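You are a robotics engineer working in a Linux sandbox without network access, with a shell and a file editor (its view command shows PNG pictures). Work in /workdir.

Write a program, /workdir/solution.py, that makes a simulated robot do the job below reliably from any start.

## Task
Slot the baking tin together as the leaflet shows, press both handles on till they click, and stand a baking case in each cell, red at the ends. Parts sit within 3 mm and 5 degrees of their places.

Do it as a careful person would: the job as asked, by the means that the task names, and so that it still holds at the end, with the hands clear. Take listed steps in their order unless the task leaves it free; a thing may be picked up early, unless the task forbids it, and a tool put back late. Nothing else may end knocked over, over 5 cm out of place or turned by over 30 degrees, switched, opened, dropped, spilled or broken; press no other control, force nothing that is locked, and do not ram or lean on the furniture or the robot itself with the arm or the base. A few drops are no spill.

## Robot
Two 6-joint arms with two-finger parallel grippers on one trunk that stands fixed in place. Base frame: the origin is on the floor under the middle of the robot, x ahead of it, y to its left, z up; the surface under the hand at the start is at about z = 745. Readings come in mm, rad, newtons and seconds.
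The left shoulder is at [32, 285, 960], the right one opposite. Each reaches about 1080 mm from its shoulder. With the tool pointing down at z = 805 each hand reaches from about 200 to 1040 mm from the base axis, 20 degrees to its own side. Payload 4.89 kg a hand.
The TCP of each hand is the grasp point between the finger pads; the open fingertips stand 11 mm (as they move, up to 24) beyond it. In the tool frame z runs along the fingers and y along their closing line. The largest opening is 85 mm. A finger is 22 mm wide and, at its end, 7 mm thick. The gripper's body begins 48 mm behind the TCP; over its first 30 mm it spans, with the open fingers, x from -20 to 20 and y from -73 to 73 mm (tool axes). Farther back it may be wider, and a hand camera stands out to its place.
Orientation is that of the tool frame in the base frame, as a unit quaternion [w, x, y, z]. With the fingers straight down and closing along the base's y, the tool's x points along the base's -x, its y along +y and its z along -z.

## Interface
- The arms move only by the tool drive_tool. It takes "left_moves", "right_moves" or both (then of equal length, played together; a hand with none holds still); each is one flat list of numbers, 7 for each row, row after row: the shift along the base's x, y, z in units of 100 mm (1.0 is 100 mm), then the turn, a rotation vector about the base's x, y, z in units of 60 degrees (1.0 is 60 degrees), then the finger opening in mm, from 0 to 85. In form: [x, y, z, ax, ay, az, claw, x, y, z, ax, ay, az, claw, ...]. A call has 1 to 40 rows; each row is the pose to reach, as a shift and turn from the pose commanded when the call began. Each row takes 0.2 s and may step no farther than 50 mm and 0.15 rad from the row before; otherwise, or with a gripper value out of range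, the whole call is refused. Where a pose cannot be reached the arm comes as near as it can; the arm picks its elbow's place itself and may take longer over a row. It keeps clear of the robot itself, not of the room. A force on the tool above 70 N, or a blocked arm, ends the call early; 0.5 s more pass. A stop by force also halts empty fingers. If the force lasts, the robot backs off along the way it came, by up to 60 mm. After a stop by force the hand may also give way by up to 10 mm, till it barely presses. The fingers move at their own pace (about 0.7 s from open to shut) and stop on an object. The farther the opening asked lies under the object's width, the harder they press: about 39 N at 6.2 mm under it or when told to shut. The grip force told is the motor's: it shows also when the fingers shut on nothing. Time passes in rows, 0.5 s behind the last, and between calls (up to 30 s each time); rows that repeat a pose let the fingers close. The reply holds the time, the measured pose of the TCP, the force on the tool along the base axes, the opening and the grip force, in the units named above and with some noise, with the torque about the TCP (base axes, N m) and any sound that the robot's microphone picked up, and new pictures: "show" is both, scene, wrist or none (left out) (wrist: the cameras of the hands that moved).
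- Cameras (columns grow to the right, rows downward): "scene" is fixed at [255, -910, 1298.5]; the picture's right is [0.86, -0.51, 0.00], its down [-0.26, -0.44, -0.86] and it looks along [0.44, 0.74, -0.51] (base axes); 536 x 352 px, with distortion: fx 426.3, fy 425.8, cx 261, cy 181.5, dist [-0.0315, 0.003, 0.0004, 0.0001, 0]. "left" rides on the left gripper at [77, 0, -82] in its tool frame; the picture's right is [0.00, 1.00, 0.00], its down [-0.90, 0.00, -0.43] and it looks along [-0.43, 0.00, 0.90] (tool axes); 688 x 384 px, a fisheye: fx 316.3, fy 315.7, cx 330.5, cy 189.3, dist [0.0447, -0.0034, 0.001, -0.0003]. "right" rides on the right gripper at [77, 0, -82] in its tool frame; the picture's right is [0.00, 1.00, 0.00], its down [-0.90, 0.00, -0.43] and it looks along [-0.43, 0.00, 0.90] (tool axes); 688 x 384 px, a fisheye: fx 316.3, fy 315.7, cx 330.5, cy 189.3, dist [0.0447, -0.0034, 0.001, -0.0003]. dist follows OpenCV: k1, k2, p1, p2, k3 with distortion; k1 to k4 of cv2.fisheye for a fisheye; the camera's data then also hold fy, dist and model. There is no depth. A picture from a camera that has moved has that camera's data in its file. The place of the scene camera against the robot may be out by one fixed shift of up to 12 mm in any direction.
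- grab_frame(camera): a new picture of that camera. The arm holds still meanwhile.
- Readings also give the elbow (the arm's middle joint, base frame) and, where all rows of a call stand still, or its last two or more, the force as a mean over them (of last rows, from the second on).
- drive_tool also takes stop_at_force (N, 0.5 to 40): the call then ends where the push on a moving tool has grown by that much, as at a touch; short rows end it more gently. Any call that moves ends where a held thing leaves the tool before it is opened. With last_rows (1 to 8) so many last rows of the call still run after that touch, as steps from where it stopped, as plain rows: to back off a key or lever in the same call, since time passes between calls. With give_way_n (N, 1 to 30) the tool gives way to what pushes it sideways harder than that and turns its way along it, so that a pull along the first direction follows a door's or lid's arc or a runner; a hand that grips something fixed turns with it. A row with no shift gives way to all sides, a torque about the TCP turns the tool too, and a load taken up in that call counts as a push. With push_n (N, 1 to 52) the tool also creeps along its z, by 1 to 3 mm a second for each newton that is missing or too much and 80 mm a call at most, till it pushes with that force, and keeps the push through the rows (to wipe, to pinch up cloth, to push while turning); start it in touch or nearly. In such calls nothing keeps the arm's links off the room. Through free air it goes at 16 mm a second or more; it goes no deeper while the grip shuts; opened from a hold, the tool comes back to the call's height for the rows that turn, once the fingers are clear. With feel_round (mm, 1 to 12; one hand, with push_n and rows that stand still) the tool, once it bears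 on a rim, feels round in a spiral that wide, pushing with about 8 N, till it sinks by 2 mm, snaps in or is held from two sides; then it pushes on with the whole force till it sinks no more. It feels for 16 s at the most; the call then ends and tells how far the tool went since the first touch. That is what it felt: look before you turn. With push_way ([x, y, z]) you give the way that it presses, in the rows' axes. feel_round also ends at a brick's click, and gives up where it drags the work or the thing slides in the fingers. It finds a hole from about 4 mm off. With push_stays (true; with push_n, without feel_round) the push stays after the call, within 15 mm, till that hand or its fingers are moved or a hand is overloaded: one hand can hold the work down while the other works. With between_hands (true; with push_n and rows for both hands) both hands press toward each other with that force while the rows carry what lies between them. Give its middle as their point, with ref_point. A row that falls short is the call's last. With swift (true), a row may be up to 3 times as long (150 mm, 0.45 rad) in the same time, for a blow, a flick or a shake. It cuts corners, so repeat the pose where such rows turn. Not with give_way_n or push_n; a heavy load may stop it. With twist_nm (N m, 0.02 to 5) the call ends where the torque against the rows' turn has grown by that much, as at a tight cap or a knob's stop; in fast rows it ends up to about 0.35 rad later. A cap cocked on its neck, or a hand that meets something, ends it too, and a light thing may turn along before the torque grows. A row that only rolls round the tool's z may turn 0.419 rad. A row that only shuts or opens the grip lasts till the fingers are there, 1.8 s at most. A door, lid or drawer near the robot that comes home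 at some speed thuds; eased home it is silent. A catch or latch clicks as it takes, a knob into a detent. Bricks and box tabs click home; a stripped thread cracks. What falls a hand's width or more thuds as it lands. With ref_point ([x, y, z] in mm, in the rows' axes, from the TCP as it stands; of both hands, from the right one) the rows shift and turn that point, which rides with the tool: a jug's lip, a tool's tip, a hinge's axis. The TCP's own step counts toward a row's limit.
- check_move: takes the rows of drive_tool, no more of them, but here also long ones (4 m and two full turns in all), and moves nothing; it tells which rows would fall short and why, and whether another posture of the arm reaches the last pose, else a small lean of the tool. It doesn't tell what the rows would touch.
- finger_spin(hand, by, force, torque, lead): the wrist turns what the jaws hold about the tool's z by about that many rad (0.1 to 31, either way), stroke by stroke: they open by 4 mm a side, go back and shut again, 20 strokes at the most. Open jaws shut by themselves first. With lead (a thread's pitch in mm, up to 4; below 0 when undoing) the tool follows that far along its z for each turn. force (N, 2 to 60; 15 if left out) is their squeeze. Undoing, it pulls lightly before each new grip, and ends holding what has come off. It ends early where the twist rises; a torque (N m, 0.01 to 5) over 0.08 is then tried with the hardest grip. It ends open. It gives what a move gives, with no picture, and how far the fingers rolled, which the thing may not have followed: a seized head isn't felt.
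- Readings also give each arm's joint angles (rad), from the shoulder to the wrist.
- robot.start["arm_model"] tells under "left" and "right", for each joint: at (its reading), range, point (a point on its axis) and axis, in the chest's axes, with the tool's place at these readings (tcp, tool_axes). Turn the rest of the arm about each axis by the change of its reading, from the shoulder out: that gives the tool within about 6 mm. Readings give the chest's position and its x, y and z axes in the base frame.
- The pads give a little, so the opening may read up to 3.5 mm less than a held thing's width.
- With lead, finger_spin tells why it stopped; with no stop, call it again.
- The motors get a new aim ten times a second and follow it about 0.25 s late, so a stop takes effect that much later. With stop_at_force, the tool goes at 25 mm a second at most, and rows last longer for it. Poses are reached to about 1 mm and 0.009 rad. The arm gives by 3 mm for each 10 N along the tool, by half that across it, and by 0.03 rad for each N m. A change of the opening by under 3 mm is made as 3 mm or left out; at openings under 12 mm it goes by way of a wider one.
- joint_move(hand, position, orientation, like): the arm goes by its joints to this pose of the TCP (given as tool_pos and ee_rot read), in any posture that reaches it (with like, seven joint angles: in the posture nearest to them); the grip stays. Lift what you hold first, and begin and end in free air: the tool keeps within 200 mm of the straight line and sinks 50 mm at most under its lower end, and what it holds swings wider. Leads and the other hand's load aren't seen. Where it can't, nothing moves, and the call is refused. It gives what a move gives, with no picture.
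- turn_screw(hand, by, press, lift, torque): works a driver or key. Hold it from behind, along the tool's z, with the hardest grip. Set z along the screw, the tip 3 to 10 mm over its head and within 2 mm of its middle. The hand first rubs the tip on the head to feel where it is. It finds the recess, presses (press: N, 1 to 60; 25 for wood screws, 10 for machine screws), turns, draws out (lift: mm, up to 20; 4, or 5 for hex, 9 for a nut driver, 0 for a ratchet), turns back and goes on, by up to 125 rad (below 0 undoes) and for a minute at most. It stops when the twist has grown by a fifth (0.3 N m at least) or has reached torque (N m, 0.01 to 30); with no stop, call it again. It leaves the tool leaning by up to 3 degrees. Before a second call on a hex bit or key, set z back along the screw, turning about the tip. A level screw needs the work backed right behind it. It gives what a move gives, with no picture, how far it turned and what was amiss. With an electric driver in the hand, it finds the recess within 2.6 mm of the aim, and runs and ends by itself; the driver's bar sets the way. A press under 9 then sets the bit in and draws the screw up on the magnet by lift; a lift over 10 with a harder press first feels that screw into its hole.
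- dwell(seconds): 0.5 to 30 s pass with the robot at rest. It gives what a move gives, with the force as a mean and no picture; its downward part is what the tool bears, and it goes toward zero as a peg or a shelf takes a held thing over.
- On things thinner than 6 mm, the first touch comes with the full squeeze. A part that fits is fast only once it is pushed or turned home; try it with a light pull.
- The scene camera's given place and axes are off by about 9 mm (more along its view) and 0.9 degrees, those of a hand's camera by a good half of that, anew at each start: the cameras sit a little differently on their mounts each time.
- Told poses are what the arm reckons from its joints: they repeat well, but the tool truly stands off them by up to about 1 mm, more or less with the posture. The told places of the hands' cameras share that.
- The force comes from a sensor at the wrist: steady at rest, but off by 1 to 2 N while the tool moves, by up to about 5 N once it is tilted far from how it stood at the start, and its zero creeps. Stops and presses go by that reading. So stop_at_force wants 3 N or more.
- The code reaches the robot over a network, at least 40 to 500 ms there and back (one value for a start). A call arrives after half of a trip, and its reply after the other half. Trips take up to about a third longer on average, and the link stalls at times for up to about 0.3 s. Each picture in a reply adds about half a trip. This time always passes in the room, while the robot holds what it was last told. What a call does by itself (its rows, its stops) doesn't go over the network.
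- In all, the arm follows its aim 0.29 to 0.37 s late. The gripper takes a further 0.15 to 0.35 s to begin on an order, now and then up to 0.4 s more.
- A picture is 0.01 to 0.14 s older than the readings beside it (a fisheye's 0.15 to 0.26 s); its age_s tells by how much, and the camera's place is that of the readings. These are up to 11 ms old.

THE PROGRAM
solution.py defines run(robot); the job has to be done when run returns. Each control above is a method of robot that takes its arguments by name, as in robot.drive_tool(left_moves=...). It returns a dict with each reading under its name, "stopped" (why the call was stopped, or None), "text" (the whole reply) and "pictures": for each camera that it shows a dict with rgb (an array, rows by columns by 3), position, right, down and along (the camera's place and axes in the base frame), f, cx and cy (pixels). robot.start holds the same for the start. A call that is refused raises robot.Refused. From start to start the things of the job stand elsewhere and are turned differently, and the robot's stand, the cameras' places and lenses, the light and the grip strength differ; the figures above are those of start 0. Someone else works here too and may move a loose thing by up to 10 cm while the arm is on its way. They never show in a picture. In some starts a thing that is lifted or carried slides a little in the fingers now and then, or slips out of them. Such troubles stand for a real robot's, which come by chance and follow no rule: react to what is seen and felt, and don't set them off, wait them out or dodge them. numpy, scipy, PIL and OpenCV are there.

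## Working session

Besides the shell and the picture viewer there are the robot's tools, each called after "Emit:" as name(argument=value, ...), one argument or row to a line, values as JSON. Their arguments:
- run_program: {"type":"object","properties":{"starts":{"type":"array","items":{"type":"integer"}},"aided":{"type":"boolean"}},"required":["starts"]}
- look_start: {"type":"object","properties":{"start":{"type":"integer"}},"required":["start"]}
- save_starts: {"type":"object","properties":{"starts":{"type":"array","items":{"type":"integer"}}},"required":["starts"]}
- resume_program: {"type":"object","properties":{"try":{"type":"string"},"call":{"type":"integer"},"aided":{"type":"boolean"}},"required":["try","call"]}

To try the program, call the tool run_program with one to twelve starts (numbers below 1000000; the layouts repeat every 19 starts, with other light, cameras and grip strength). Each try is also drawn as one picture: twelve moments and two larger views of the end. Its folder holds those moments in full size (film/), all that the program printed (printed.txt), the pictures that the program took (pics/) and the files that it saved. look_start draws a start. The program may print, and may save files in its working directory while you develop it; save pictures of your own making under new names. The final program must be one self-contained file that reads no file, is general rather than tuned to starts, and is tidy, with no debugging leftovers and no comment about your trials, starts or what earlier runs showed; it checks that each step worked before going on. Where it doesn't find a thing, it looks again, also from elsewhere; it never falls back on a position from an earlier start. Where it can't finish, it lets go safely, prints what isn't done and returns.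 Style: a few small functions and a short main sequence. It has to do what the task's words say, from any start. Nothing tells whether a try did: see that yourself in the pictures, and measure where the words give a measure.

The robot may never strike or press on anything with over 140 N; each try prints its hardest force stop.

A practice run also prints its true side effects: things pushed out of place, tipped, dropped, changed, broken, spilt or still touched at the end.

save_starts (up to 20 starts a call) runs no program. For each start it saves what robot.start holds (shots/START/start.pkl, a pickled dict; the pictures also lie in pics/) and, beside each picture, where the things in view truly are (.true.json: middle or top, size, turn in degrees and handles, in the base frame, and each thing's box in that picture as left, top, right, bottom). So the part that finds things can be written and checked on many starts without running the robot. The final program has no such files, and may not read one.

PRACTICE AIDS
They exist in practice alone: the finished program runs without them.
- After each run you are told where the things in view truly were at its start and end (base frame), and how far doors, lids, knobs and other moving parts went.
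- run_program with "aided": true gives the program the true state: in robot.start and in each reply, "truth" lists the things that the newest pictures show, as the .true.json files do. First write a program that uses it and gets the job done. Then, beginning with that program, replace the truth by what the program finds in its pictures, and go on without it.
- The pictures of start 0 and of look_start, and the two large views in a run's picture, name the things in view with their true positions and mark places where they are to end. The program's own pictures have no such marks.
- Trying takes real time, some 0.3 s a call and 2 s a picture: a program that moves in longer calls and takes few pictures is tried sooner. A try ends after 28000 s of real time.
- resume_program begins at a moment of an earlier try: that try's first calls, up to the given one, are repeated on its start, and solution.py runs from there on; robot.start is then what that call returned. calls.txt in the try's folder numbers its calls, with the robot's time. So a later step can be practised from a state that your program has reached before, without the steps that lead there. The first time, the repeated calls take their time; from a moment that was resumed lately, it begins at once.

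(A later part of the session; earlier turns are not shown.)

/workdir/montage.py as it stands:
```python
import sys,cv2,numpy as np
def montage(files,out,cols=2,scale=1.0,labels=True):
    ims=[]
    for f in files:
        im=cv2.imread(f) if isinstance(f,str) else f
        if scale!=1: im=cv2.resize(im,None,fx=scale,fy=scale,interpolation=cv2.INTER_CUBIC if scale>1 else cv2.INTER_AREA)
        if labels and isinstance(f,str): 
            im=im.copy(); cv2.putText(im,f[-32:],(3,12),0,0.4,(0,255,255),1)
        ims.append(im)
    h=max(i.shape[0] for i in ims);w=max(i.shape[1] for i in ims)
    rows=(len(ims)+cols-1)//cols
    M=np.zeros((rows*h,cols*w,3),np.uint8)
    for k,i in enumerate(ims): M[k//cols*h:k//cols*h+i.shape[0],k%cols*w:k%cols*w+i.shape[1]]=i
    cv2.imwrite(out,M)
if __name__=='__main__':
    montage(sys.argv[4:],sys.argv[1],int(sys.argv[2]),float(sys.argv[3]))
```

```bash
cd /workdir && cat src/f_task.py devtail.py dev.py tmp/hook_drops.py
```

```text
# ---------------------------------------------------------------- taking parts

@dataclass
class Grasp:
    tool: np.ndarray    # in the part's frame
    width: float
    from_top: bool

    @property
    def opening(self):
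        return self.width + (18 if self.width < 5 else 10)


def grasps_of(model):
    """The ways to hold a part: from its top, as it is put in, or from a side, as it lies."""
    aside = turn("x", 90) @ DOWN
    if model in CASES:
        top, sides = (shift(z=CASE_HEIGHT - 10.5), CASE_WIDTH), [(shift(0, 11, 12) @ aside @ ACROSS, 42.5)]
    elif model is HANDLE:
        top, sides = (shift(z=BAR[2] + 0.8), GRIP[1]), [(shift(x, 4.5, 4) @ aside, BAR[2]) for x in (-56, 56)]
    else:
        off = POST_Y / 2 if model is SHORT_DIVIDER else 0
        top = shift(off, 0, PLATE_HEIGHT - 20), 3.0
        sides = [(shift(x, 0.8, 22) @ aside, PLATE_HEIGHT) for x in (off - 44, 44 - off)]
    ways = [(top[0] @ DOWN, top[1], True)] + [(*side, False) for side in sides]
    return [Grasp(twin @ tips @ roll @ shift(z=-fingertip(width)), width, from_top)
            for tips, width, from_top in ways for twin in twins(model) for roll in (np.eye(4), turn("z", 180))]


def hand_boxes(gap):
    """Blocks that cover the fingers, the gripper's body and the camera."""
    return np.concatenate([gripper_boxes(gap), [[(-40, -40, -240), (40, 40, -78)], [(0, -25, -120), (105, 25, -65)]]])


def room(tool, gap, points):
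    """How far the hand keeps from the nearest of the points."""
    boxes = hand_boxes(gap)
    return (abs(carry(inv(tool), points)[:, None] - boxes.mean(1)) - np.ptp(boxes, axis=1) / 2).max(2).min()


def awkwardness(tool, grasp, points):
    """Low for a grasp from above with the camera towards the robot and room round the fingers."""
    tilt, yaw = np.degrees(norm(swing_of(tool))), abs(yaw_of(tool))
    return tilt + yaw / 20 + 3 * max(yaw - 97, 0) + 20 * (not grasp.from_top) - 6 * min(room(tool, grasp.opening, points), 6)


def close_on(hand, model, pose, grasp):
    """Shut the fingers on a part at that pose."""
    hand.grip(grasp.width - 4.5 if model in CASES else 0)
    note("  grip", hand.gap, hand.readings[hand.side + "_gripper_force"], hand.readings[hand.side + "_contact_force"])
    if not hand.holding or abs(hand.gap - grasp.width) > 4.5:
        hand.grip(grasp.opening)
        raise Trouble(f"the fingers missed the {model.name}")
    hand.load, hand.held = model, inv(grasp.tool)
    seen = inv(hand.pose) @ pose
    hand.held[[0, 2], 3] = seen[[0, 2], 3]


def pick(bench, hand, model, pose, grasp):
    """Come down on a part, check that it is still there, grip it and lift it."""
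    hand.claw = OPEN
    above = pose @ grasp.tool @ shift(z=-40)
    above[2, 3] = max(above[2, 3], bench.height(hand) - 12)
    hand.arrive(above, bench.height(hand))
    again, share = refine([hand.picture()], model, pose, FLAT)
    note("  pick", ps(pose), "again", ps(again), share, "top" if grasp.from_top else "side", round(yaw_of(above)))
    if share < 0.35:
        raise Trouble(f"the {model.name} is no longer there")
    tool = again @ grasp.tool
    hand.grip(grasp.opening)
    hand.go(tool @ shift(z=-40), pace=20)
    if hand.feel(tool, 5, 4) > 3:
        tips = [(0, side * (hand.gap / 2 + 4), fingertip(hand.gap)) for side in (-1, 1)]
        bench.snags = np.r_[bench.snags, carry(hand.pose, tips)]
        raise Trouble(f"something is in the way of the fingers at the {model.name}")
    close_on(hand, model, again, grasp)
    hand.source = again
    hand.rise(bench.height(hand))


def hand_over(bench, giver):
    """Pass a part that is held from its side to the other hand, which takes it from its top; gives that hand."""
    model, taker, up = giver.load, bench.other(giver), giver.held[:3, 2]
    level = pointing(-90 * giver.sign - np.degrees(np.arctan2(up[1], -up[0])))
    spot = shift(bench.pose[0, 3] - 40, np.clip(giver.aim[1, 3], -200, 200), bench.table + 150)
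    giver.travel(spot @ level, bench.height(giver))
    giver.arrive(spot @ turn("x", -45 * giver.sign) @ level, 0)
    pose = giver.pose @ giver.held
    points = carry(giver.pose, np.concatenate([grid(*np.linspace(*box, 6).T) for box in hand_boxes(giver.gap)]))
    grasp = min((g for g in grasps_of(model) if g.from_top), key=lambda g: awkwardness(pose @ g.tool, g, points))
    taker.claw, views = OPEN, []
    for y in (-30, 30):
        taker.travel(pose @ grasp.tool @ shift(0, y, -75), bench.table + 200)
        views.append(taker.picture())
    seen, share = fit(views, model, [pose], FREE, [(giver.pose, hand_boxes(giver.gap))], (5, 3, 3, 1.5, 1, 1))
    note("  handover", yaw_of(level), yaw_of(pose @ grasp.tool), room(pose @ grasp.tool, grasp.opening, points), step_between(pose, seen) * [1, 1, 1, 57, 57, 57], share)
    pose = seen if share > 0.45 else pose
    taker.claw = grasp.opening
    taker.arrive(pose @ grasp.tool @ shift(z=-45), 0)
    if taker.feel(pose @ grasp.tool, 5, 4) > 3:
        raise Trouble(f"the {taker.side} hand could not take the {model.name}")
    close_on(taker, model, pose, grasp)
    bench.busy, taker.source = taker, giver.source
    giver.grip(giver.gap + 14)
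    giver.go(giver.aim @ shift(z=-70), pace=15)
    return bench.use(taker)


def fetch(bench, model, place):
    """Find a loose part of this kind and take it from its top; gives the hand that holds it."""
    for attempt in range(3):
        while rough := [pose for kind, pose in bench.loose if kind is model]:
            hand = bench.hand_for(rough[0], bench.pose @ place)
            choices = [(awkwardness(pose @ grasp.tool, grasp, points), pose, grasp)
                       for pose in bench.inspect(hand, model, rough[0]) for points in [bench.obstacles(pose)]
                       for grasp in grasps_of(model)]
            if choices:
                cost, pose, grasp = min(choices, key=lambda choice: choice[0])
                note("  cost", cost)
                bench.loose = [seen for seen in bench.loose if seen[1] is not pose]
                pick(bench, hand, model, pose, grasp)
                return hand if grasp.from_top else hand_over(bench, hand)
        bench.survey(model)
    raise Trouble(f"no {model.name} was found")


# ---------------------------------------------------------------- putting parts in

def tool_at(bench, hand, place):
    """The tool's pose, in the tin's frame, that has its load at that place with the fingers across the tin."""
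    def cost(tool):
        return abs(yaw_of(bench.pose @ tool)) + 500 * abs((inv(place) @ tool)[0, 1])
    return min((place @ twin @ inv(hand.held) for twin in twins(hand.load)), key=cost)


def press_on(hand, goal):
    """Press a handle down until it clicks; whether it did."""
    hand.sounds = ""
    for force in (28, 12, 12):
        hand.feel(shift(z=-20) @ goal, force, 1)
        note("  pressed", step_between(goal, hand.pose)[:3], hand.readings[hand.side + "_contact_force"], hand.sounds)
        if "snap" in hand.sounds:
            return True
    return False


def lower(bench, hand, place):
    """Lower the load into its place, trying a little to either side where it lands on an edge."""
    model = hand.load
    goal = bench.pose @ tool_at(bench, hand, place)
    entry = 18 if model is HANDLE else PEG_TOP + 2 if model in PLATES else 72
    hand.arrive(shift(z=entry + 8) @ goal, 0)
    for x, y in ((0, 0), (1.3, 0), (-1.3, 0), (0, 1.3), (0, -1.3), (2.6, 0), (-2.6, 0)):
        aim = goal @ shift(x, y)
        hand.go(shift(z=entry) @ aim, pace=10)
        short = hand.feel(shift(z=-4) @ aim, 3 if model in CASES else 6, 2) - 4
        note("  lowered", short, step_between(goal, hand.pose)[:3], hand.readings[hand.side + "_contact_force"])
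        if model in PLATES and 2 < short < 30:
            short = hand.feel(shift(z=-8) @ aim, 16, 1) - 8
            note("  pushed", short, step_between(goal, hand.pose)[:3], hand.readings[hand.side + "_contact_force"])
        if press_on(hand, aim) if model is HANDLE else short < 12:
            return
        hand.go(shift(z=entry) @ aim, pace=10)
    raise Trouble(f"the {model.name} does not go into its place")


def let_go(bench, hand):
    """Take the weight off the fingers, open them and lift the hand clear."""
    hand.claw, hand.load = hand.gap + (7 if hand.load in CASES else 14), None
    hand.drive([hand.pose] * 3)
    hand.rise(bench.height(hand))


def put_in(bench, hand, place):
    tool = tool_at(bench, hand, place)
    bench.watch_tin(hand, shift(z=bench.height(hand) - bench.table - tool[2, 3]) @ tool @ shift(40))
    lower(bench, hand, place)
    let_go(bench, hand)


def check_seat(bench, hand, model, place):
    """Look whether the part sits at its place."""
    views = bench.close_views(hand, model, bench.pose @ place)
    tin, tin_share = refine(views, bench.tin, bench.pose, FLAT, [(bench.pose @ place, model.boxes)])
    for free in (FLAT, UPRIGHT, FREE):
        pose, share = fit(views, model, [tin @ place], free, [(tin, bench.tin.boxes)], (3, 1.5, 1))
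        note("  seated", step_between(place, inv(tin) @ pose) * [1, 1, 1, 57, 57, 57], share, tin_share)


def install(bench, model, place):
    for attempt in range(4):
        note(model.name, place[:3, 3], bench.hands[0].readings["time"])
        try:
            hand = fetch(bench, model, place)
            put_in(bench, hand, place)
            check_seat(bench, hand, model, place)
            bench.tin = joined(bench.tin, model, place)
            return
        except Trouble as trouble:
            print(trouble)
            note("TROUBLE", trouble, bench.busy.pose[:3, 3])
            for hand in bench.hands:
                if hand.load:
                    raise
            bench.loose = []
    raise Trouble(f"the {model.name} could not be put in")


def run(robot):
    bench = Bench(robot)
    bench.set_up()
    for model, place in STEPS:
        install(bench, model, place)
    for hand in bench.hands:
        hand.park()


# ---- DEV ONLY
import pickle as _pickle, time as _time, traceback as _tb, json as _json, glob as _glob
_run = run
np.set_printoptions(precision=2, suppress=True, linewidth=160)
LOG = []
def ps(p): return '(%.1f %.1f %.1f y%.1f l%.1f)' % (*p[:3, 3], heading(p), lean(p))
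_NOTES = []
def note(*a): _NOTES.append(' '.join(map(str, ['%3d' % (len(LOG) - 1), *[round(float(x), 2) if isinstance(x, (float, np.floating)) else x for x in a]])))
class _Spy:
    def __init__(self, robot):
        self._r, self.start, self.Refused = robot, robot.start, robot.Refused
        LOG.append(('start', {}, robot.start))
    def __getattr__(self, name):
        f = getattr(self._r, name)
        def call(**kw):
            r = f(**kw); LOG.append((name, kw, r)); return r
        return call
def run(robot):
    global TRUTH
    TRUTH = robot.start.get('truth')
    t = _time.time()
    try:
        _run(_Spy(robot))
    except Exception:
        note(_tb.format_exc()); print(_tb.format_exc()[-200:])
    finally:
        open('notes.txt', 'w').write('\n'.join(_NOTES) + '\n')
        _pickle.dump(LOG, open('log.pkl', 'wb'))
        print('calls', len(LOG) - 1, 'real', round(_time.time() - t), 'cpu', round(_time.process_time()))
import pickle,glob,json,time,sys
sys.path.insert(0,"/workdir")
for _f in sorted(glob.glob('/workdir/src/[a-c]_*.py')): exec(compile(open(_f).read(),_f,'exec'))
from montage import montage
np.set_printoptions(precision=2,suppress=True,linewidth=160)
def mountof(v): return nudged(np.eye(4),v)
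def toolpose(r,h):
    T=shift(*r[h+'_tool_pos']); q=r[h+'_ee_rot']; T[:3,:3]=Rotation.from_quat([*q[1:],q[0]]).as_matrix(); return T
CAM=shift(77,0,-82); CAM[:3,:3]=Rotation.from_matrix(np.c_[[0,1,0],[-.903,0,-.43],[-.43,0,.903]]).as_matrix()
def fileview(path,mount=np.eye(4),gap=85,white=(-.04,0)):
    p=json.load(open(path[:-4]+'.json')); p['rgb']=cv2.imread(path)[:,:,::-1].copy()
    T=shift(*p['position']); T[:3,:3]=Rotation.from_matrix(np.c_[p['right'],p['down'],p['along']]).as_matrix()
    return View(p,T@inv(CAM),CAM@mount,gap,white)
def draw(view,items,scale=2,crop=None,g=.7):
    im=(255*(view.picture['rgb'][:,:,::-1]/255.)**g*(0.75+.25*view.clear[...,None])).astype(np.uint8)
    im=cv2.resize(im,None,fx=scale,fy=scale,interpolation=cv2.INTER_CUBIC); allp=[]
    for k,(m,pose) in enumerate(items):
        eye=carry(inv(pose),view.pose[:3,3]); e=m.edges
        e=e[in_sight(e,eye[None])[0]]; e=e[e[:,6].any(1)|~hidden(eye,e[:,0],m.boxes)]
        uv=(view.project(carry(pose,e[:,0]))+.5)*scale-.5; allp.append(uv)
        for u,v in uv: cv2.circle(im,(int(u*16),int(v*16)),10,[(0,255,0),(255,0,255),(255,255,0),(0,128,255)][k%4],-1,cv2.LINE_8,4)
    if crop:
        c=np.concatenate(allp); c=((c.min(0)+c.max(0))/2).astype(int); w,h=crop
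        x=np.clip(c[0]-w//2,0,im.shape[1]-w);y=np.clip(c[1]-h//2,0,im.shape[0]-h); im=im[y:y+h,x:x+w]
    return im
def ps(p): return '(%.2f %.2f %.2f | yaw %.2f lean %.2f)'%(*p[:3,3],heading(p),lean(p))
M0={'right':mountof([-1.32,3.69,0.23,-0.0061,0.0021,-0.0068]),'left':mountof([1.04,3.22,5.30,-0.0098,0.0078,0.0045])}
def truth(s):
    T={}
    for c in ['scene','left','right']:
        for t in json.load(open(f'/workdir/shots/{s%19}/pics/000_{c}.true.json'))['things']: T[(t['name'],tuple(t['centre']))]=t
    return list(T.values())
def toldpose(p):
    T=shift(*p['position']); T[:3,:3]=Rotation.from_matrix(np.c_[p['right'],p['down'],p['along']]).as_matrix(); return T
def logviews(log,tag,h,cam=None,white=(-.04,0)):
    return [View(P[h],toolpose(r,h),CAM if cam is None else cam,r[h+'_finger_gap'],white) for t,P,r in log if t==tag and h in P]
def readlog(d): return pickle.load(open(f'/workdir/runs/{d}/log.pkl','rb'))
def pics(L):
    "list of (call index, side, picture, last reading)"
    out=[]; last=L[0][2]
    for i,(n,kw,r) in enumerate(L):
        if 'left_tool_pos' in r: last=r
        if i: out+=[(i,h,p,last) for h,p in (r.get('pictures') or {}).items()]
    return out
def surveyed(s,h):
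    d=pickle.load(open(f'/workdir/runs/007_start{s}/survey.pkl','rb'))[h]
    return [View(p,t,d['camera'],g,d['white']) for p,t,g in d['views']], shift(z=.9)@d['base']
SURVEYS=[0,1,2,3,5,6,8,10,11,13,14,15]

# ---- DEV: collect pictures of dropped parts
_put_in = put_in
def _dropped(bench, hand, model, tag):
    at = hand.pose[:3, 3].copy()
    hand.claw = OPEN
    hand.rise(bench.table + 140)
    views = hand.look_round(np.r_[at[:2], bench.table + 20])
    truth = LOG[-1][2].get('truth')
    DROPS.append(dict(tag=tag, model=model.name, at=at, side=hand.side, camera=hand.camera, white=hand.white, tin=bench.pose, built=list(BUILT),
        loose=[(m.name, p) for m, p in bench.loose], views=[(v.picture, v.tool, v.gap) for v in views], truth=[r.get('truth') for n, k, r in LOG[-8:] if n == 'grab_frame']))
    _pickle.dump(DROPS, open('drops.pkl', 'wb'))
    note('DROP', tag, model.name, at)
DROPS, BUILT = [], []
def _run(robot):
    rng = np.random.default_rng(int(abs(robot.start['right_tool_pos'][0] * 10 + robot.start['pictures']['left']['f'] * 1000)))
    first = int(rng.choice([0, 1, 1, 2, 3, 4, 4, 5, 6, 8, 9, 10, 12, 14]))
    note('FIRST', first)
    bench = Bench(robot); bench.set_up()
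    for k, (model, place) in enumerate(STEPS):
        if k < first:
            install(bench, model, place); BUILT.append(k); continue
        if len(DROPS) >= 4: break
        for attempt in range(3):
            try:
                hand = fetch(bench, model, place); break
            except Trouble as t:
                note('TROUBLE', t); bench.loose = []
        tool = tool_at(bench, hand, place)
        end = bench.pose @ shift(z=bench.height(hand) - bench.table - tool[2, 3]) @ tool
        rows = hand.path(hand.aim, end, 30)
        cut = int(rng.uniform(0.05, 1.15) * len(rows))
        rows = (rows + rows[-1:] * 8)[:cut + 3]
        vals = [float(v) for i, p in enumerate(rows) for v in (*(step_between(hand.aim, p) / np.repeat((100, np.pi / 3), 3)), hand.claw if i < cut else hand.gap + 8)]
        hand.readings.update(robot.drive_tool(**{hand.side + '_moves': vals[:280]}))
        hand.aim, hand.load = hand.pose, None
        _dropped(bench, hand, model, 'dev')
```

View /workdir/start0/pics/000_scene.png

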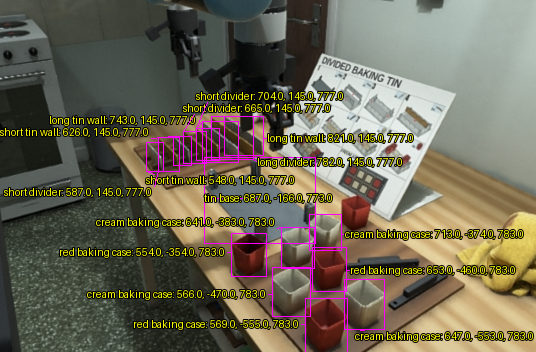

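```bash
cd /workdir && ls runs runs/008_start8 runs/008_start8/film | head -90; cat runs/008_start8/notes.txt | cut -c1-170 | head -150
```

```text
runs:
002_start0
003_start0
005_start0
005_start10
005_start11
005_start15
005_start4
005_start7
005_start8
006_start1
006_start8
007_start0
007_start1
007_start10
007_start11
007_start13
007_start14
007_start15
007_start2
007_start3
007_start5
007_start6
007_start8
008_start1
008_start5
008_start8
009_start0
009_start10
009_start11
009_start13
009_start14
009_start15
009_start2
009_start3
009_start4
009_start5
009_start6
009_start7

runs/008_start8:
calls.txt
film
film.png
log.pkl
pics
printed.txt
solution.py

runs/008_start8/film:
00_0s.png
01_51s.png
02_86s.png
03_135s.png
04_214s.png
05_270s.png
06_383s.png
07_486s.png
08_679s.png
09_976s.png
10_1083s.png
11_1214s.pngcat: runs/008_start8/notes.txt: No such file or directory
```

View /workdir/runs/008_start8/film.png

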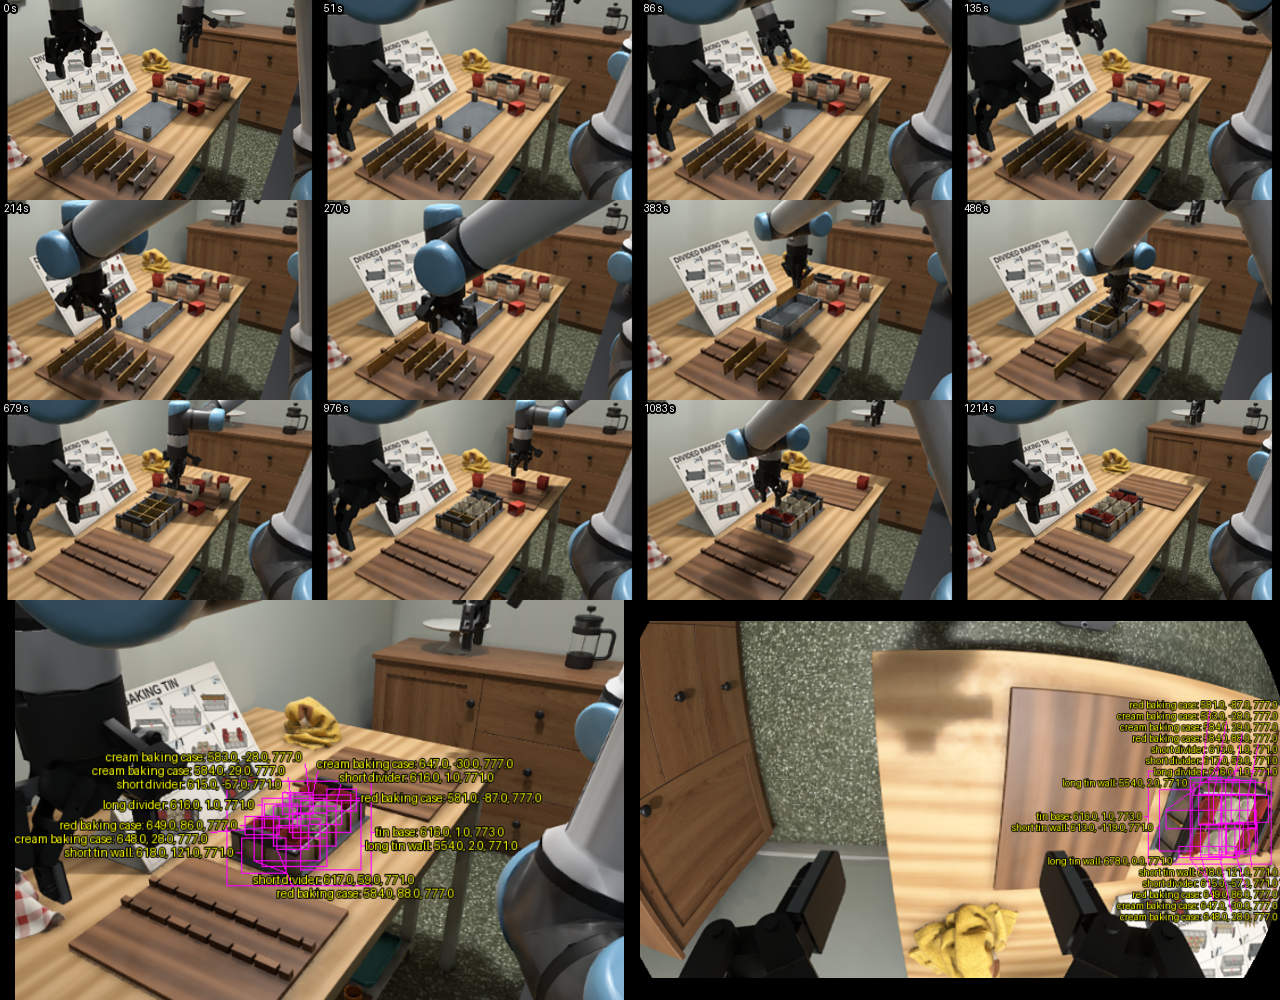

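```bash
cd /workdir && cut -c1-170 runs/008_start8/printed.txt | head -170
```

```text
 19 calibrated left (616.1 1.3 744.9 y89.0 l0.0) 0.18 [0.73 0.7  0.66 0.73]
 38 calibrated right (615.6 1.0 745.0 y-90.9 l0.0) 0.1 [0.79 0.73 0.72 0.75]
 38 long wall [  0. -62.   4.] 90.9
 60   seen long wall (721.0 302.7 754.4 y-88.6 l0.0) 0.72
 60   seen long wall (642.7 300.3 756.0 y91.4 l0.0) 0.7
 60   seen long wall (685.8 164.0 753.8 y-88.2 l0.0) 0.43
 60   seen short wall (644.2 242.3 754.1 y-88.5 l0.0) 0.76
 60   seen short wall (722.6 245.0 753.6 y91.5 l0.0) 0.75
 60   seen short wall (641.2 358.4 758.9 y91.5 l0.0) 0.73
 60   seen short wall (603.8 314.5 759.3 y91.6 l0.0) 0.7
 60   seen short wall (526.0 297.0 756.2 y91.3 l0.0) 0.68
 60   seen short wall (448.5 294.8 756.4 y91.3 l0.0) 0.68
 60   seen short wall (719.0 360.3 758.0 y-88.5 l0.0) 0.67
 60   seen long divider (681.7 301.5 755.4 y91.3 l0.0) 0.74
 60   seen short divider (487.4 296.5 756.1 y91.1 l0.0) 0.75
 60   seen short divider (682.7 262.9 754.7 y91.5 l0.0) 0.71
 60   seen short divider (680.0 358.6 758.9 y-88.6 l0.0) 0.65
 60   seen short divider (603.8 299.0 756.5 y91.3 l0.0) 0.64
 60   seen short divider (564.9 298.8 756.3 y91.4 l0.0) 0.64
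 65   close long wall (721.4 301.8 754.9 y-88.6 l0.0) 0.78
 65   cost -31.57
 67   pick (721.4 301.8 754.9 y-88.6 l0.0) again (721.8 302.0 754.9 y-88.6 l0.0) 0.79 top -89
 71   grip 2.9 32.2 [-0.1, 0.1, 0.8]
 74   tin (616.0 1.7 744.7 y-90.9 l0.0) 0.82
 74   held [ 4.19  0.    6.74  0.01 -1.64 -0.16] 0.69
 77   lowered 0.4 [0.46 0.27 0.35] [-0.5, -0.1, 2.3] []
 82   tin (616.0 1.6 744.7 y-91.2 l0.0) 0.74
 82   seated [0.64 0.05 2.82 0.   0.   0.1 ] 0.77
 82 long wall [ 0. 62.  4.] 207.4
 86   close long wall (643.4 300.5 754.1 y91.4 l0.0) 0.77
 86   cost -31.57
 88   pick (643.4 300.5 754.1 y91.4 l0.0) again (643.4 299.9 754.1 y91.4 l0.0) 0.83 top -89
 92   grip 2.9 32.3 [-0.1, -0.3, 1.0]
 95   tin (616.1 1.6 744.6 y-90.9 l0.0) 0.82
 95   held [11.73 -0.    0.13 -0.11 -0.56  0.03] 0.69
 98   lowered -0.37 [ 0.02  0.2  -0.38] [-0.9, -0.2, 5.8] []
103   tin (616.4 1.8 744.6 y-90.9 l0.0) 0.69
103   seated [ 0.14 -0.14  0.14  0.    0.   -0.12] 0.76
103 short wall [-120.    0.    4.] 257.3
107   close short wall (603.9 315.1 754.0 y91.4 l0.0) 0.33
111   close short wall (526.5 296.8 755.4 y91.5 l0.0) 0.67
111   cost -31.58
113   pick (526.5 296.8 755.4 y91.5 l0.0) again (526.6 297.7 755.4 y91.5 l0.0) 0.8 top -88
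117   grip 2.9 31.9 [-0.1, -0.5, 0.3]
120   tin (616.8 1.0 744.5 y-91.0 l0.0) 0.8
120   held [-0.76 -0.    0.63  0.18  0.9  -0.19] 0.62
123   lowered 0.68 [-0.12  0.01  0.68] [-0.3, -0.1, 1.3] []
128   tin (616.6 1.0 744.7 y-90.9 l0.0) 0.76
128   seated [-3.56  4.37 -6.52  0.    0.   -7.08] 0.33
128 short wall [120.   0.   4.] 309.8
132   close short wall (448.7 295.3 755.1 y91.5 l0.0) 0.7
132   cost -31.57
134   pick (448.7 295.3 755.1 y91.5 l0.0) again (448.5 295.8 755.1 y91.6 l0.0) 0.8 top -89
138   grip 2.9 32.3 [0.0, -0.4, 0.5]
141   tin (616.3 1.5 745.2 y-91.0 l0.0) 0.82
141   held [-1.7  -0.   -0.39  0.13 -4.64 -0.17] 0.7
144   lowered -0.03 [ 0.22 -0.4  -0.07] [-0.1, -0.2, 5.4] []
149   tin (616.3 1.2 745.0 y-90.8 l0.0) 0.75
149   seated [ 0.15 -1.94  1.51  0.    0.   -0.34] 0.63
149 long divider [0. 0. 4.] 355.0
153   close long divider (682.6 300.8 754.9 y91.3 l0.0) 0.79
153   cost -31.57
155   pick (682.6 300.8 754.9 y91.3 l0.0) again (682.5 301.2 754.9 y91.4 l0.0) 0.86 top -89
159   grip 2.9 32.5 [0.2, -0.8, 0.6]
162   tin (616.4 1.4 744.2 y-90.9 l0.0) 0.79
162   held [-3.52 -0.    4.18  0.   -1.83 -0.15] 0.79
165   lowered 0.49 [ 0.53 -0.17  0.45] [-1.6, -0.1, 6.3] []
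170   tin (616.1 1.6 744.3 y-90.9 l0.0) 0.7
170   seated [-0.38  0.79  0.22  0.    0.   -0.07] 0.81
170 short divider [-58.   0.   4.] 402.4
174   close short divider (487.4 296.0 755.1 y91.5 l0.0) 0.69
174   cost -31.57
176   pick (487.4 296.0 755.1 y91.5 l0.0) again (487.6 296.5 755.1 y91.5 l0.0) 0.85 top -89
180   grip 2.9 31.9 [-0.6, -0.7, 0.5]
183   tin (617.1 1.2 744.2 y-91.1 l0.0) 0.7
183   held [-0.92  0.    0.97  0.01 -0.23 -0.01] 0.77
186   lowered 0.79 [-0.4   0.11  0.76] [-0.3, -1.0, 0.3] []
191   tin (616.8 1.1 744.9 y-91.0 l0.0) 0.7
191   seated [-0.71  0.42  2.95  0.    0.    0.05] 0.78
191 short divider [0. 0. 4.] 449.0
195   close short divider (604.5 299.0 755.0 y91.5 l0.0) 0.65
195   cost -31.58
197   pick (604.5 299.0 755.0 y91.5 l0.0) again (604.4 299.2 755.0 y91.5 l0.0) 0.84 top -88
201   grip 2.9 32.2 [-0.4, -1.0, 0.4]
204   tin (616.7 1.3 745.0 y-90.9 l0.0) 0.79
204   held [-4.08  0.    4.83  0.03 -1.49 -0.11] 0.75
207   lowered 0.63 [ 0.04 -0.36  0.62] [0.0, -0.4, 2.1] []
212   tin (616.5 1.2 745.0 y-91.1 l0.0) 0.76
212   seated [ 0.03 -0.64  2.61  0.    0.   -0.16] 0.76
212 short divider [58.  0.  4.] 493.9
216   close short divider (565.7 297.7 754.7 y91.4 l0.0) 0.71
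216   cost -31.57
218   pick (565.7 297.7 754.7 y91.4 l0.0) again (565.8 298.1 754.7 y91.5 l0.0) 0.83 top -89
222   grip 2.9 32.0 [-0.5, -0.5, 0.9]
225   tin (616.8 0.9 745.0 y-90.9 l0.0) 0.79
225   held [-2.5   0.    4.59  0.02 -1.76 -0.03] 0.75
228   lowered -0.39 [ 0.23 -0.13 -0.4 ] [-0.4, -0.9, 1.1] []
233   tin (616.3 0.9 745.6 y-90.8 l0.0) 0.75
233   seated [-0.37  0.56  3.79  0.    0.   -0.18] 0.76
233 handle [-120.    0.   48.] 538.9
254   seen handle (670.7 -400.1 755.6 y-179.8 l0.0) 0.78
254   seen handle (670.6 -345.3 755.9 y0.2 l0.0) 0.77
254   seen handle (543.4 -52.7 731.5 y-90.8 l5.6) 0.49
254   seen cream baking case (428.1 -305.7 754.9 y-62.6 l1.5) 0.74
254   seen cream baking case (544.0 -385.6 754.5 y-89.7 l2.1) 0.72
254   seen cream baking case (639.0 -202.2 755.7 y-135.5 l1.6) 0.71
254   seen cream baking case (543.9 -215.3 756.0 y178.1 l1.3) 0.71
254   seen cream baking case (829.4 -64.5 772.3 y-1.0 l86.0) 0.55
254   seen cream baking case (822.3 -59.2 774.1 y178.9 l93.2) 0.52
254   seen red baking case (475.7 -156.1 765.3 y165.7 l88.1) 0.82
254   seen red baking case (545.3 -287.2 754.5 y78.3 l0.0) 0.82
254   seen red baking case (466.2 -385.9 754.9 y-2.8 l0.0) 0.8
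254   seen red baking case (738.8 -251.9 754.6 y-165.9 l1.5) 0.78
258   close handle (670.9 -400.0 754.8 y0.1 l0.0) 0.75
258   close handle (671.0 -345.1 754.7 y0.2 l0.0) 0.79
258   cost -36.0
260   pick (670.9 -400.0 754.8 y0.1 l0.0) again (670.6 -400.0 754.8 y-0.1 l0.0) 0.7 top 0
264   grip 11.9 36.1 [-0.3, 0.1, 0.3]
267   tin (616.3 1.0 745.1 y-91.0 l0.0) 0.86
267   held [-0.43  0.    0.39 -0.   -3.62 -0.12] 0.62
270   lowered 5.12 [-0.2   0.19  5.11] [-0.6, 0.4, 1.0] []
271   pushed 1.45 [-0.9   0.29  1.41] [-10.5, -4.4, 26.0] ['heard: snap']
276   tin (616.2 1.3 744.8 y-90.9 l0.0) 0.78
276   seated [ 0.91 -0.52 -0.86  0.27 -5.56 -0.12] 0.66
276 handle [120.   0.  48.] 654.0
280   close handle (670.6 -345.1 755.3 y0.1 l0.8) 0.73
280   cost -35.16
282   pick (670.6 -345.1 755.3 y0.1 l0.8) again (670.2 -345.1 755.3 y0.2 l0.8) 0.68 top 0
286   grip 11.9 36.8 [0.0, 0.7, 0.3]
289   tin (615.5 0.8 745.3 y-90.8 l0.0) 0.84
289   held [-0.56  0.   -0.15  0.   -3.43  0.  ] 0.6
292   lowered 2.87 [-0.03  0.4   2.86] [-1.1, 0.4, 1.0] []
293   pushed 0.08 [-0.43  0.6   0.06] [-9.7, -0.1, 28.3] ['heard: snap']
298   tin (615.9 0.9 745.2 y-90.8 l0.0) 0.77
298   seated [ 0.72  1.34 -3.99  0.69 -5.52  0.16] 0.74
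298 cream baking case [-29. -31.   4.] 698.9
302   close cream baking case (428.0 -304.3 756.0 y26.5 l0.0) 0.71
302   close red baking case (466.3 -385.9 752.8 y85.7 l0.0) 0.75
302   cost -34.67
304   pick (428.0 -304.3 756.0 y26.5 l0.0) again (428.0 -304.8 756.0 y26.7 l0.0) 0.6 top 27
308   grip 46.4 5.5 [-0.3, 0.6, -0.1]
311   tin (616.4 1.0 744.5 y-90.9 l0.0) 0.79
311   held [-0.98  0.    1.37  0.05  1.   -0.26] 0.7
314   lowered -0.36 [ 0.08  0.79 -0.48] [-0.7, 0.8, 0.0] []
319   tin (616.3 1.1 745.2 y-90.9 l0.0) 0.85
319   seated [-1.68 -1.47  0.22 -3.03  3.27  1.83] 0.64
319 cream baking case [-29.  31.   4.] 744.5
323   close red baking case (466.6 -385.4 752.8 y-92.6 l1.4) 0.66
323   close cream baking case (543.8 -385.8 756.2 y-89.2 l1.4) 0.74
323   close red baking case (545.2 -286.9 753.6 y167.1 l0.0) 0.77
323   cost -34.52
325   pick (543.8 -385.8 756.2 y-89.2 l1.4) again (543.9 -386.1 756.2 y-86.6 l1.4) 0.05 top 1
the cream baking case is no longer there
325 cream baking case [-29.  31.   4.] 755.8
347   seen handle (685.2 -72.2 742.8 y89.1 l0.0) 0.48
347   seen handle (612.2 -135.0 759.3 y179.2 l96.2) 0.45
347   seen handle (538.7 61.0 749.2 y88.8 l90.0) 0.44
347   seen handle (616.7 135.5 756.9 y-1.4 l102.9) 0.43
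347   seen cream baking case (610.6 -372.5 757.0 y91.4 l0.7) 0.76
347   seen cream baking case (638.9 -202.6 756.8 y-135.3 l1.4) 0.71
347   seen cream baking case (544.1 -215.4 756.5 y177.7 l1.6) 0.71
347   seen cream baking case (851.6 -88.8 789.6 y-66.4 l117.4) 0.58
347   seen cream baking case (819.9 -61.7 776.9 y175.1 l93.4) 0.54
347   seen red baking case (475.8 -156.1 766.0 y165.4 l88.1) 0.82
347   seen red baking case (465.5 -385.6 756.3 y88.0 l2.3) 0.8
347   seen red baking case (738.9 -252.3 754.8 y104.0 l1.8) 0.79
347   seen red baking case (545.3 -286.9 755.8 y-12.7 l0.0) 0.77
351   close cream baking case (610.5 -372.8 756.0 y90.3 l0.7) 0.7
351   cost -35.26
353   pick (610.5 -372.8 756.0 y90.3 l0.7) again (610.3 -372.6 756.0 y90.6 l0.7) 0.65 top 0
```

```bash
cd /workdir && grep -v "seen" runs/008_start8/printed.txt | cut -c1-170 | sed -n '112,200p'; grep -h seated runs/009_start*/notes.txt | cut -c1-120 | awk 'NR%3==2' | head -70
```

```text
308   grip 46.4 5.5 [-0.3, 0.6, -0.1]
311   tin (616.4 1.0 744.5 y-90.9 l0.0) 0.79
311   held [-0.98  0.    1.37  0.05  1.   -0.26] 0.7
314   lowered -0.36 [ 0.08  0.79 -0.48] [-0.7, 0.8, 0.0] []
319   tin (616.3 1.1 745.2 y-90.9 l0.0) 0.85
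319   seated [-1.68 -1.47  0.22 -3.03  3.27  1.83] 0.64
319 cream baking case [-29.  31.   4.] 744.5
323   close red baking case (466.6 -385.4 752.8 y-92.6 l1.4) 0.66
323   close cream baking case (543.8 -385.8 756.2 y-89.2 l1.4) 0.74
323   close red baking case (545.2 -286.9 753.6 y167.1 l0.0) 0.77
323   cost -34.52
325   pick (543.8 -385.8 756.2 y-89.2 l1.4) again (543.9 -386.1 756.2 y-86.6 l1.4) 0.05 top 1
the cream baking case is no longer there
325 cream baking case [-29.  31.   4.] 755.8
351   close cream baking case (610.5 -372.8 756.0 y90.3 l0.7) 0.7
351   cost -35.26
353   pick (610.5 -372.8 756.0 y90.3 l0.7) again (610.3 -372.6 756.0 y90.6 l0.7) 0.65 top 0
357   grip 46.4 5.0 [-0.7, 0.5, 0.8]
360   tin (616.1 0.9 744.7 y-90.9 l0.0) 0.74
360   held [-0.92  0.    1.25  0.02  0.54  0.44] 0.56
363   lowered -0.87 [ 0.03 -0.1  -0.87] [-1.0, 0.4, 0.5] []
368   tin (615.9 1.0 745.2 y-90.9 l0.0) 0.76
368   seated [-1.86 -1.8  -2.94 -3.56  1.84  6.67] 0.64
368 cream baking case [ 29. -31.   4.] 871.1
372   close handle (606.3 -121.4 733.5 y-1.0 l22.0) 0.6
372   close cream baking case (641.0 -202.6 752.4 y45.5 l1.0) 0.69
372   close cream baking case (542.9 -215.1 751.4 y87.2 l0.0) 0.72
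372   cost -32.78
374   pick (641.0 -202.6 752.4 y45.5 l1.0) again (640.3 -202.8 752.4 y44.7 l1.0) 0.44 top -45
378   grip 46.4 4.6 [-0.7, 0.3, 0.5]
381   tin (616.2 1.2 744.4 y-90.9 l0.0) 0.72
381   held [ 0.81 -0.   10.06  0.02  1.4  -0.14] 0.64
384   lowered -1.19 [-0.05  0.44 -1.24] [-0.7, 0.3, 0.8] []
389   tin (616.0 1.3 745.1 y-90.9 l0.0) 0.74
389   seated [-3.3   0.18 -0.16 -1.24  3.16 -4.23] 0.55
389 cream baking case [29. 31.  4.] 920.2
393   close cream baking case (542.6 -214.9 756.0 y-93.3 l0.0) 0.72
393   close red baking case (546.3 -287.7 752.2 y166.6 l0.0) 0.85
393   cost -35.83
395   pick (542.6 -214.9 756.0 y-93.3 l0.0) again (542.6 -215.4 756.0 y-92.3 l0.0) 0.67 top -3
399   grip 46.4 4.9 [-1.0, 0.4, 0.3]
402   tin (615.9 1.2 744.7 y-90.9 l0.0) 0.7
402   held [-1.11  0.    2.59  0.05  1.18  0.16] 0.6
405   lowered -1.15 [ 0.38  0.73 -1.34] [-1.1, 1.4, 3.8] []
410   tin (616.3 1.1 744.8 y-91.0 l0.0) 0.74
410   seated [-2.68 -2.24  0.48 -2.86  4.76  2.86] 0.63
410 red baking case [-87.5 -31.    4. ] 966.2
414   close red baking case (546.1 -287.2 752.5 y-11.5 l0.0) 0.72
414   cost -35.43
416   pick (546.1 -287.2 752.5 y-11.5 l0.0) again (546.1 -287.6 752.5 y-13.0 l0.0) 0.73 top -11
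420   grip 46.4 4.9 [-0.8, 0.5, 0.9]
423   tin (616.5 0.7 745.2 y-90.8 l0.0) 0.61
423   held [ 0.35  0.   -1.57 -0.06  0.81 -0.18] 0.66
426   lowered -1.04 [ 0.44 -0.07 -1.09] [-0.9, 1.5, 3.9] []
431   tin (616.3 1.3 746.1 y-90.9 l0.0) 0.65
431   seated [ 1.4  -2.94  0.61 -3.63  0.69  1.73] 0.76
431 red baking case [-87.5  31.    4. ] 1012.3
435   close red baking case (476.3 -155.5 764.0 y165.3 l86.1) 0.78
435   cost -8.26
437   pick (476.3 -155.5 764.0 y165.3 l86.1) again (475.9 -155.2 764.0 y165.7 l86.1) 0.63 side 75
441   grip 42.8 13.7 [-1.1, 1.1, 2.7]
445   handover 90.0 -0.12 14.9 [ 0.21 -4.86 -2.88 -0.02  0.04 -0.05] 0.7
448   grip 46.8 6.3 [-1.4, -1.4, -1.0]
453   tin (616.6 1.1 744.7 y-90.9 l0.0) 0.55
453   held [-1.12 -0.    2.47 -0.13  1.69 -0.61] 0.64
456   lowered -1.58 [ 0.67  0.35 -1.79] [-0.4, -1.1, 3.7] []
461   tin (615.2 -2.2 749.1 y-90.9 l0.0) 0.35
465   tin sought (617.1 0.9 744.7 y-91.0 l0.0) 0.66
467   tin (616.6 1.0 744.9 y-91.0 l0.0) 0.55
467   seated [ 0.57 -2.01 -1.24 -3.27  1.09 -0.41] 0.78
467 red baking case [ 87.5 -31.    4. ] 1100.2
472   close red baking case (466.0 -385.1 752.8 y-2.4 l0.0) 0.72
472   cost -35.88
474   pick (466.0 -385.1 752.8 y-2.4 l0.0) again (466.4 -385.4 752.8 y-3.1 l0.0) 0.7 top -2
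478   grip 46.4 6.3 [-0.8, 1.0, 1.3]
481   tin (615.9 1.6 744.5 y-91.0 l0.0) 0.64
481   held [ 0.05  0.   -0.55  0.02  0.93  0.09] 0.6
484   lowered -1.18 [ 0.27  0.16 -1.21] [-1.7, 1.3, 3.7] []
489   tin (619.6 2.7 743.3 y-91.5 l0.0) 0.42
493   tin sought (616.3 0.6 744.5 y-90.9 l0.0) 0.72
495   tin (616.2 1.6 744.8 y-90.8 l0.0) 0.68
495   seated [ 0.57 -2.15 -1.43 -3.26 -0.9  -1.09] 0.82
495 red baking case [87.5 31.   4. ] 1163.5
499   close red baking case (739.0 -251.9 753.0 y103.8 l0.0) 0.69
499   cost -35.31
501   pick (739.0 -251.9 753.0 y103.8 l0.0) again (739.4 -251.7 753.0 y103.4 l0.0) 0.68 top 14
505   grip 46.4 5.2 [-1.5, 0.9, 0.5]
508   tin (615.9 1.7 744.4 y-91.0 l0.0) 0.62
508   held [ 0.83  0.   -0.94 -0.01  1.15  0.03] 0.68
 84   seated [1.11 0.15 0.65 0.   0.   0.1 ] 0.79 0.71
 83   seated [ 0.52 -0.05 -0.29  0.    0.    0.18] 0.74 0.73
 83   seated [-0.73 -0.1   0.7   0.    0.    0.1 ] 0.73 0.78
105   seated [ 0.4  -0.1  -0.51  0.    0.    0.07] 0.77 0.71
127   seated [ 0.23 -0.24 -0.18  0.    0.   -0.03] 0.78 0.78
149   seated [-0.04 -0.43 -0.41  0.    0.    0.03] 0.84 0.83
171   seated [ 0.25 -0.59 -0.16  0.    0.   -0.14] 0.84 0.74
193   seated [ 0.2  -0.3  -0.22  0.    0.   -0.09] 0.85 0.78
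215   seated [0.14 0.4  0.08 0.   0.   0.09] 0.86 0.84
237   seated [ 0.22 -0.57  0.15  0.    0.   -0.03] 0.87 0.85
 83   seated [ 0.   -0.07 -0.44  0.    0.    0.04] 0.79 0.75
105   seated [ 0.27 -0.3  -0.62  0.    0.   -0.02] 0.77 0.73
131   seated [-0.22  1.41 -0.84  0.    0.    0.18] 0.6 0.72
153   seated [-0.03 -0.78 -0.92  0.    0.   -0.04] 0.68 0.73
 83   seated [ 0.58  0.2  -2.12  0.    0.   -0.18] 0.61 0.67
105   seated [ 0.49 -0.06 -1.94  0.    0.    0.19] 0.67 0.64
127   seated [ 0.28 -0.35 -0.58  0.    0.    0.1 ] 0.77 0.74
150   seated [ 0.02 -0.36  0.9   0.    0.   -0.25] 0.81 0.74
173   seated [ 0.25 -0.53 -1.44  0.    0.    0.1 ] 0.7 0.63
203   seated [ 0.61 -0.08 -0.79  0.    0.   -0.05] 0.82 0.74
 83   seated [-0.19 -0.07 -0.9   0.    0.    0.01] 0.65 0.73
 83   seated [0.86 0.07 0.77 0.   0.   0.09] 0.78 0.71
105   seated [ 0.17  0.17 -0.54  0.    0.   -0.12] 0.71 0.72
131   seated [ 0.1  -0.24  0.29  0.    0.    0.19] 0.81 0.71
153   seated [ 0.13 -0.25  0.16  0.    0.    0.03] 0.79 0.75
 83   seated [-0.14  0.22  1.04  0.    0.    0.03] 0.8 0.72
105   seated [ 1.06 -0.1  -0.54  0.    0.    0.02] 0.77 0.74
127   seated [ 0.36  0.33  0.17  0.    0.   -0.15] 0.8 0.79
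149   seated [-0.09  0.5  -0.8   0.    0.   -0.24] 0.79 0.75
171   seated [-4.26  0.26 -0.96  0.    0.   -0.04] 0.69 0.74
193   seated [ 0.3  -0.67  0.41  0.    0.   -0.07] 0.82 0.75
215   seated [-0.01 -0.05 -0.61  0.    0.    0.09] 0.79 0.78
237   seated [ 0.42  0.59  0.23  0.    0.   -0.33] 0.81 0.8
281   seated [-0.52  1.4  -1.65  0.    0.    0.25] 0.5 0.65
316   seated [ 0.14  0.72 -1.18  0.    0.   -0.09] 0.61 0.8
339   seated [ 0.33 -0.6   1.81  0.    0.    0.71] 0.54 0.62
361   seated [ 0.77  0.21 -1.41  0.    0.    0.16] 0.62 0.65
118   seated [0.09 0.26 2.68 0.   0.   0.05] 0.73 0.71
151   seated [ 1.07  0.39  1.53  0.    0.   -0.05] 0.63 0.63
 83   seated [ 0.07  0.25 -0.53  0.    0.    0.04] 0.78 0.79
105   seated [ 0.77  0.02  0.18  0.    0.   -0.02] 0.73 0.77
127   seated [-0.32 -0.31 -0.27  0.    0.    0.19] 0.83 0.79
149   seated [-0.37  0.22  0.28  0.    0.   -0.03] 0.82 0.8
204   seated [-0.73  0.29 -0.57  0.    0.    0.1 ] 0.82 0.75
 83   seated [ 0.02  0.43  0.09  0.    0.   -0.03] 0.78 0.77
109   seated [-0.05  0.15 -0.5   0.    0.   -0.05] 0.76 0.76
131   seated [-0.29  0.39 -0.33  0.    0.    0.22] 0.8 0.78
153   seated [ 0.14 -0.17  0.24  0.    0.   -0.05] 0.8 0.78
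175   seated [ 0.01  0.19 -0.46  0.    0.   -0.08] 0.83 0.76
197   seated [-0.19  0.32  0.55  0.    0.    0.28] 0.84 0.8
219   seated [ 0.01 -0.17 -0.03  0.    0.   -0.31] 0.81 0.82
241   seated [-0.52  0.13  0.41  0.    0.    0.01] 0.82 0.82
285   seated [-0.2  -1.27 -1.61  0.    0.    0.17] 0.64 0.8
```

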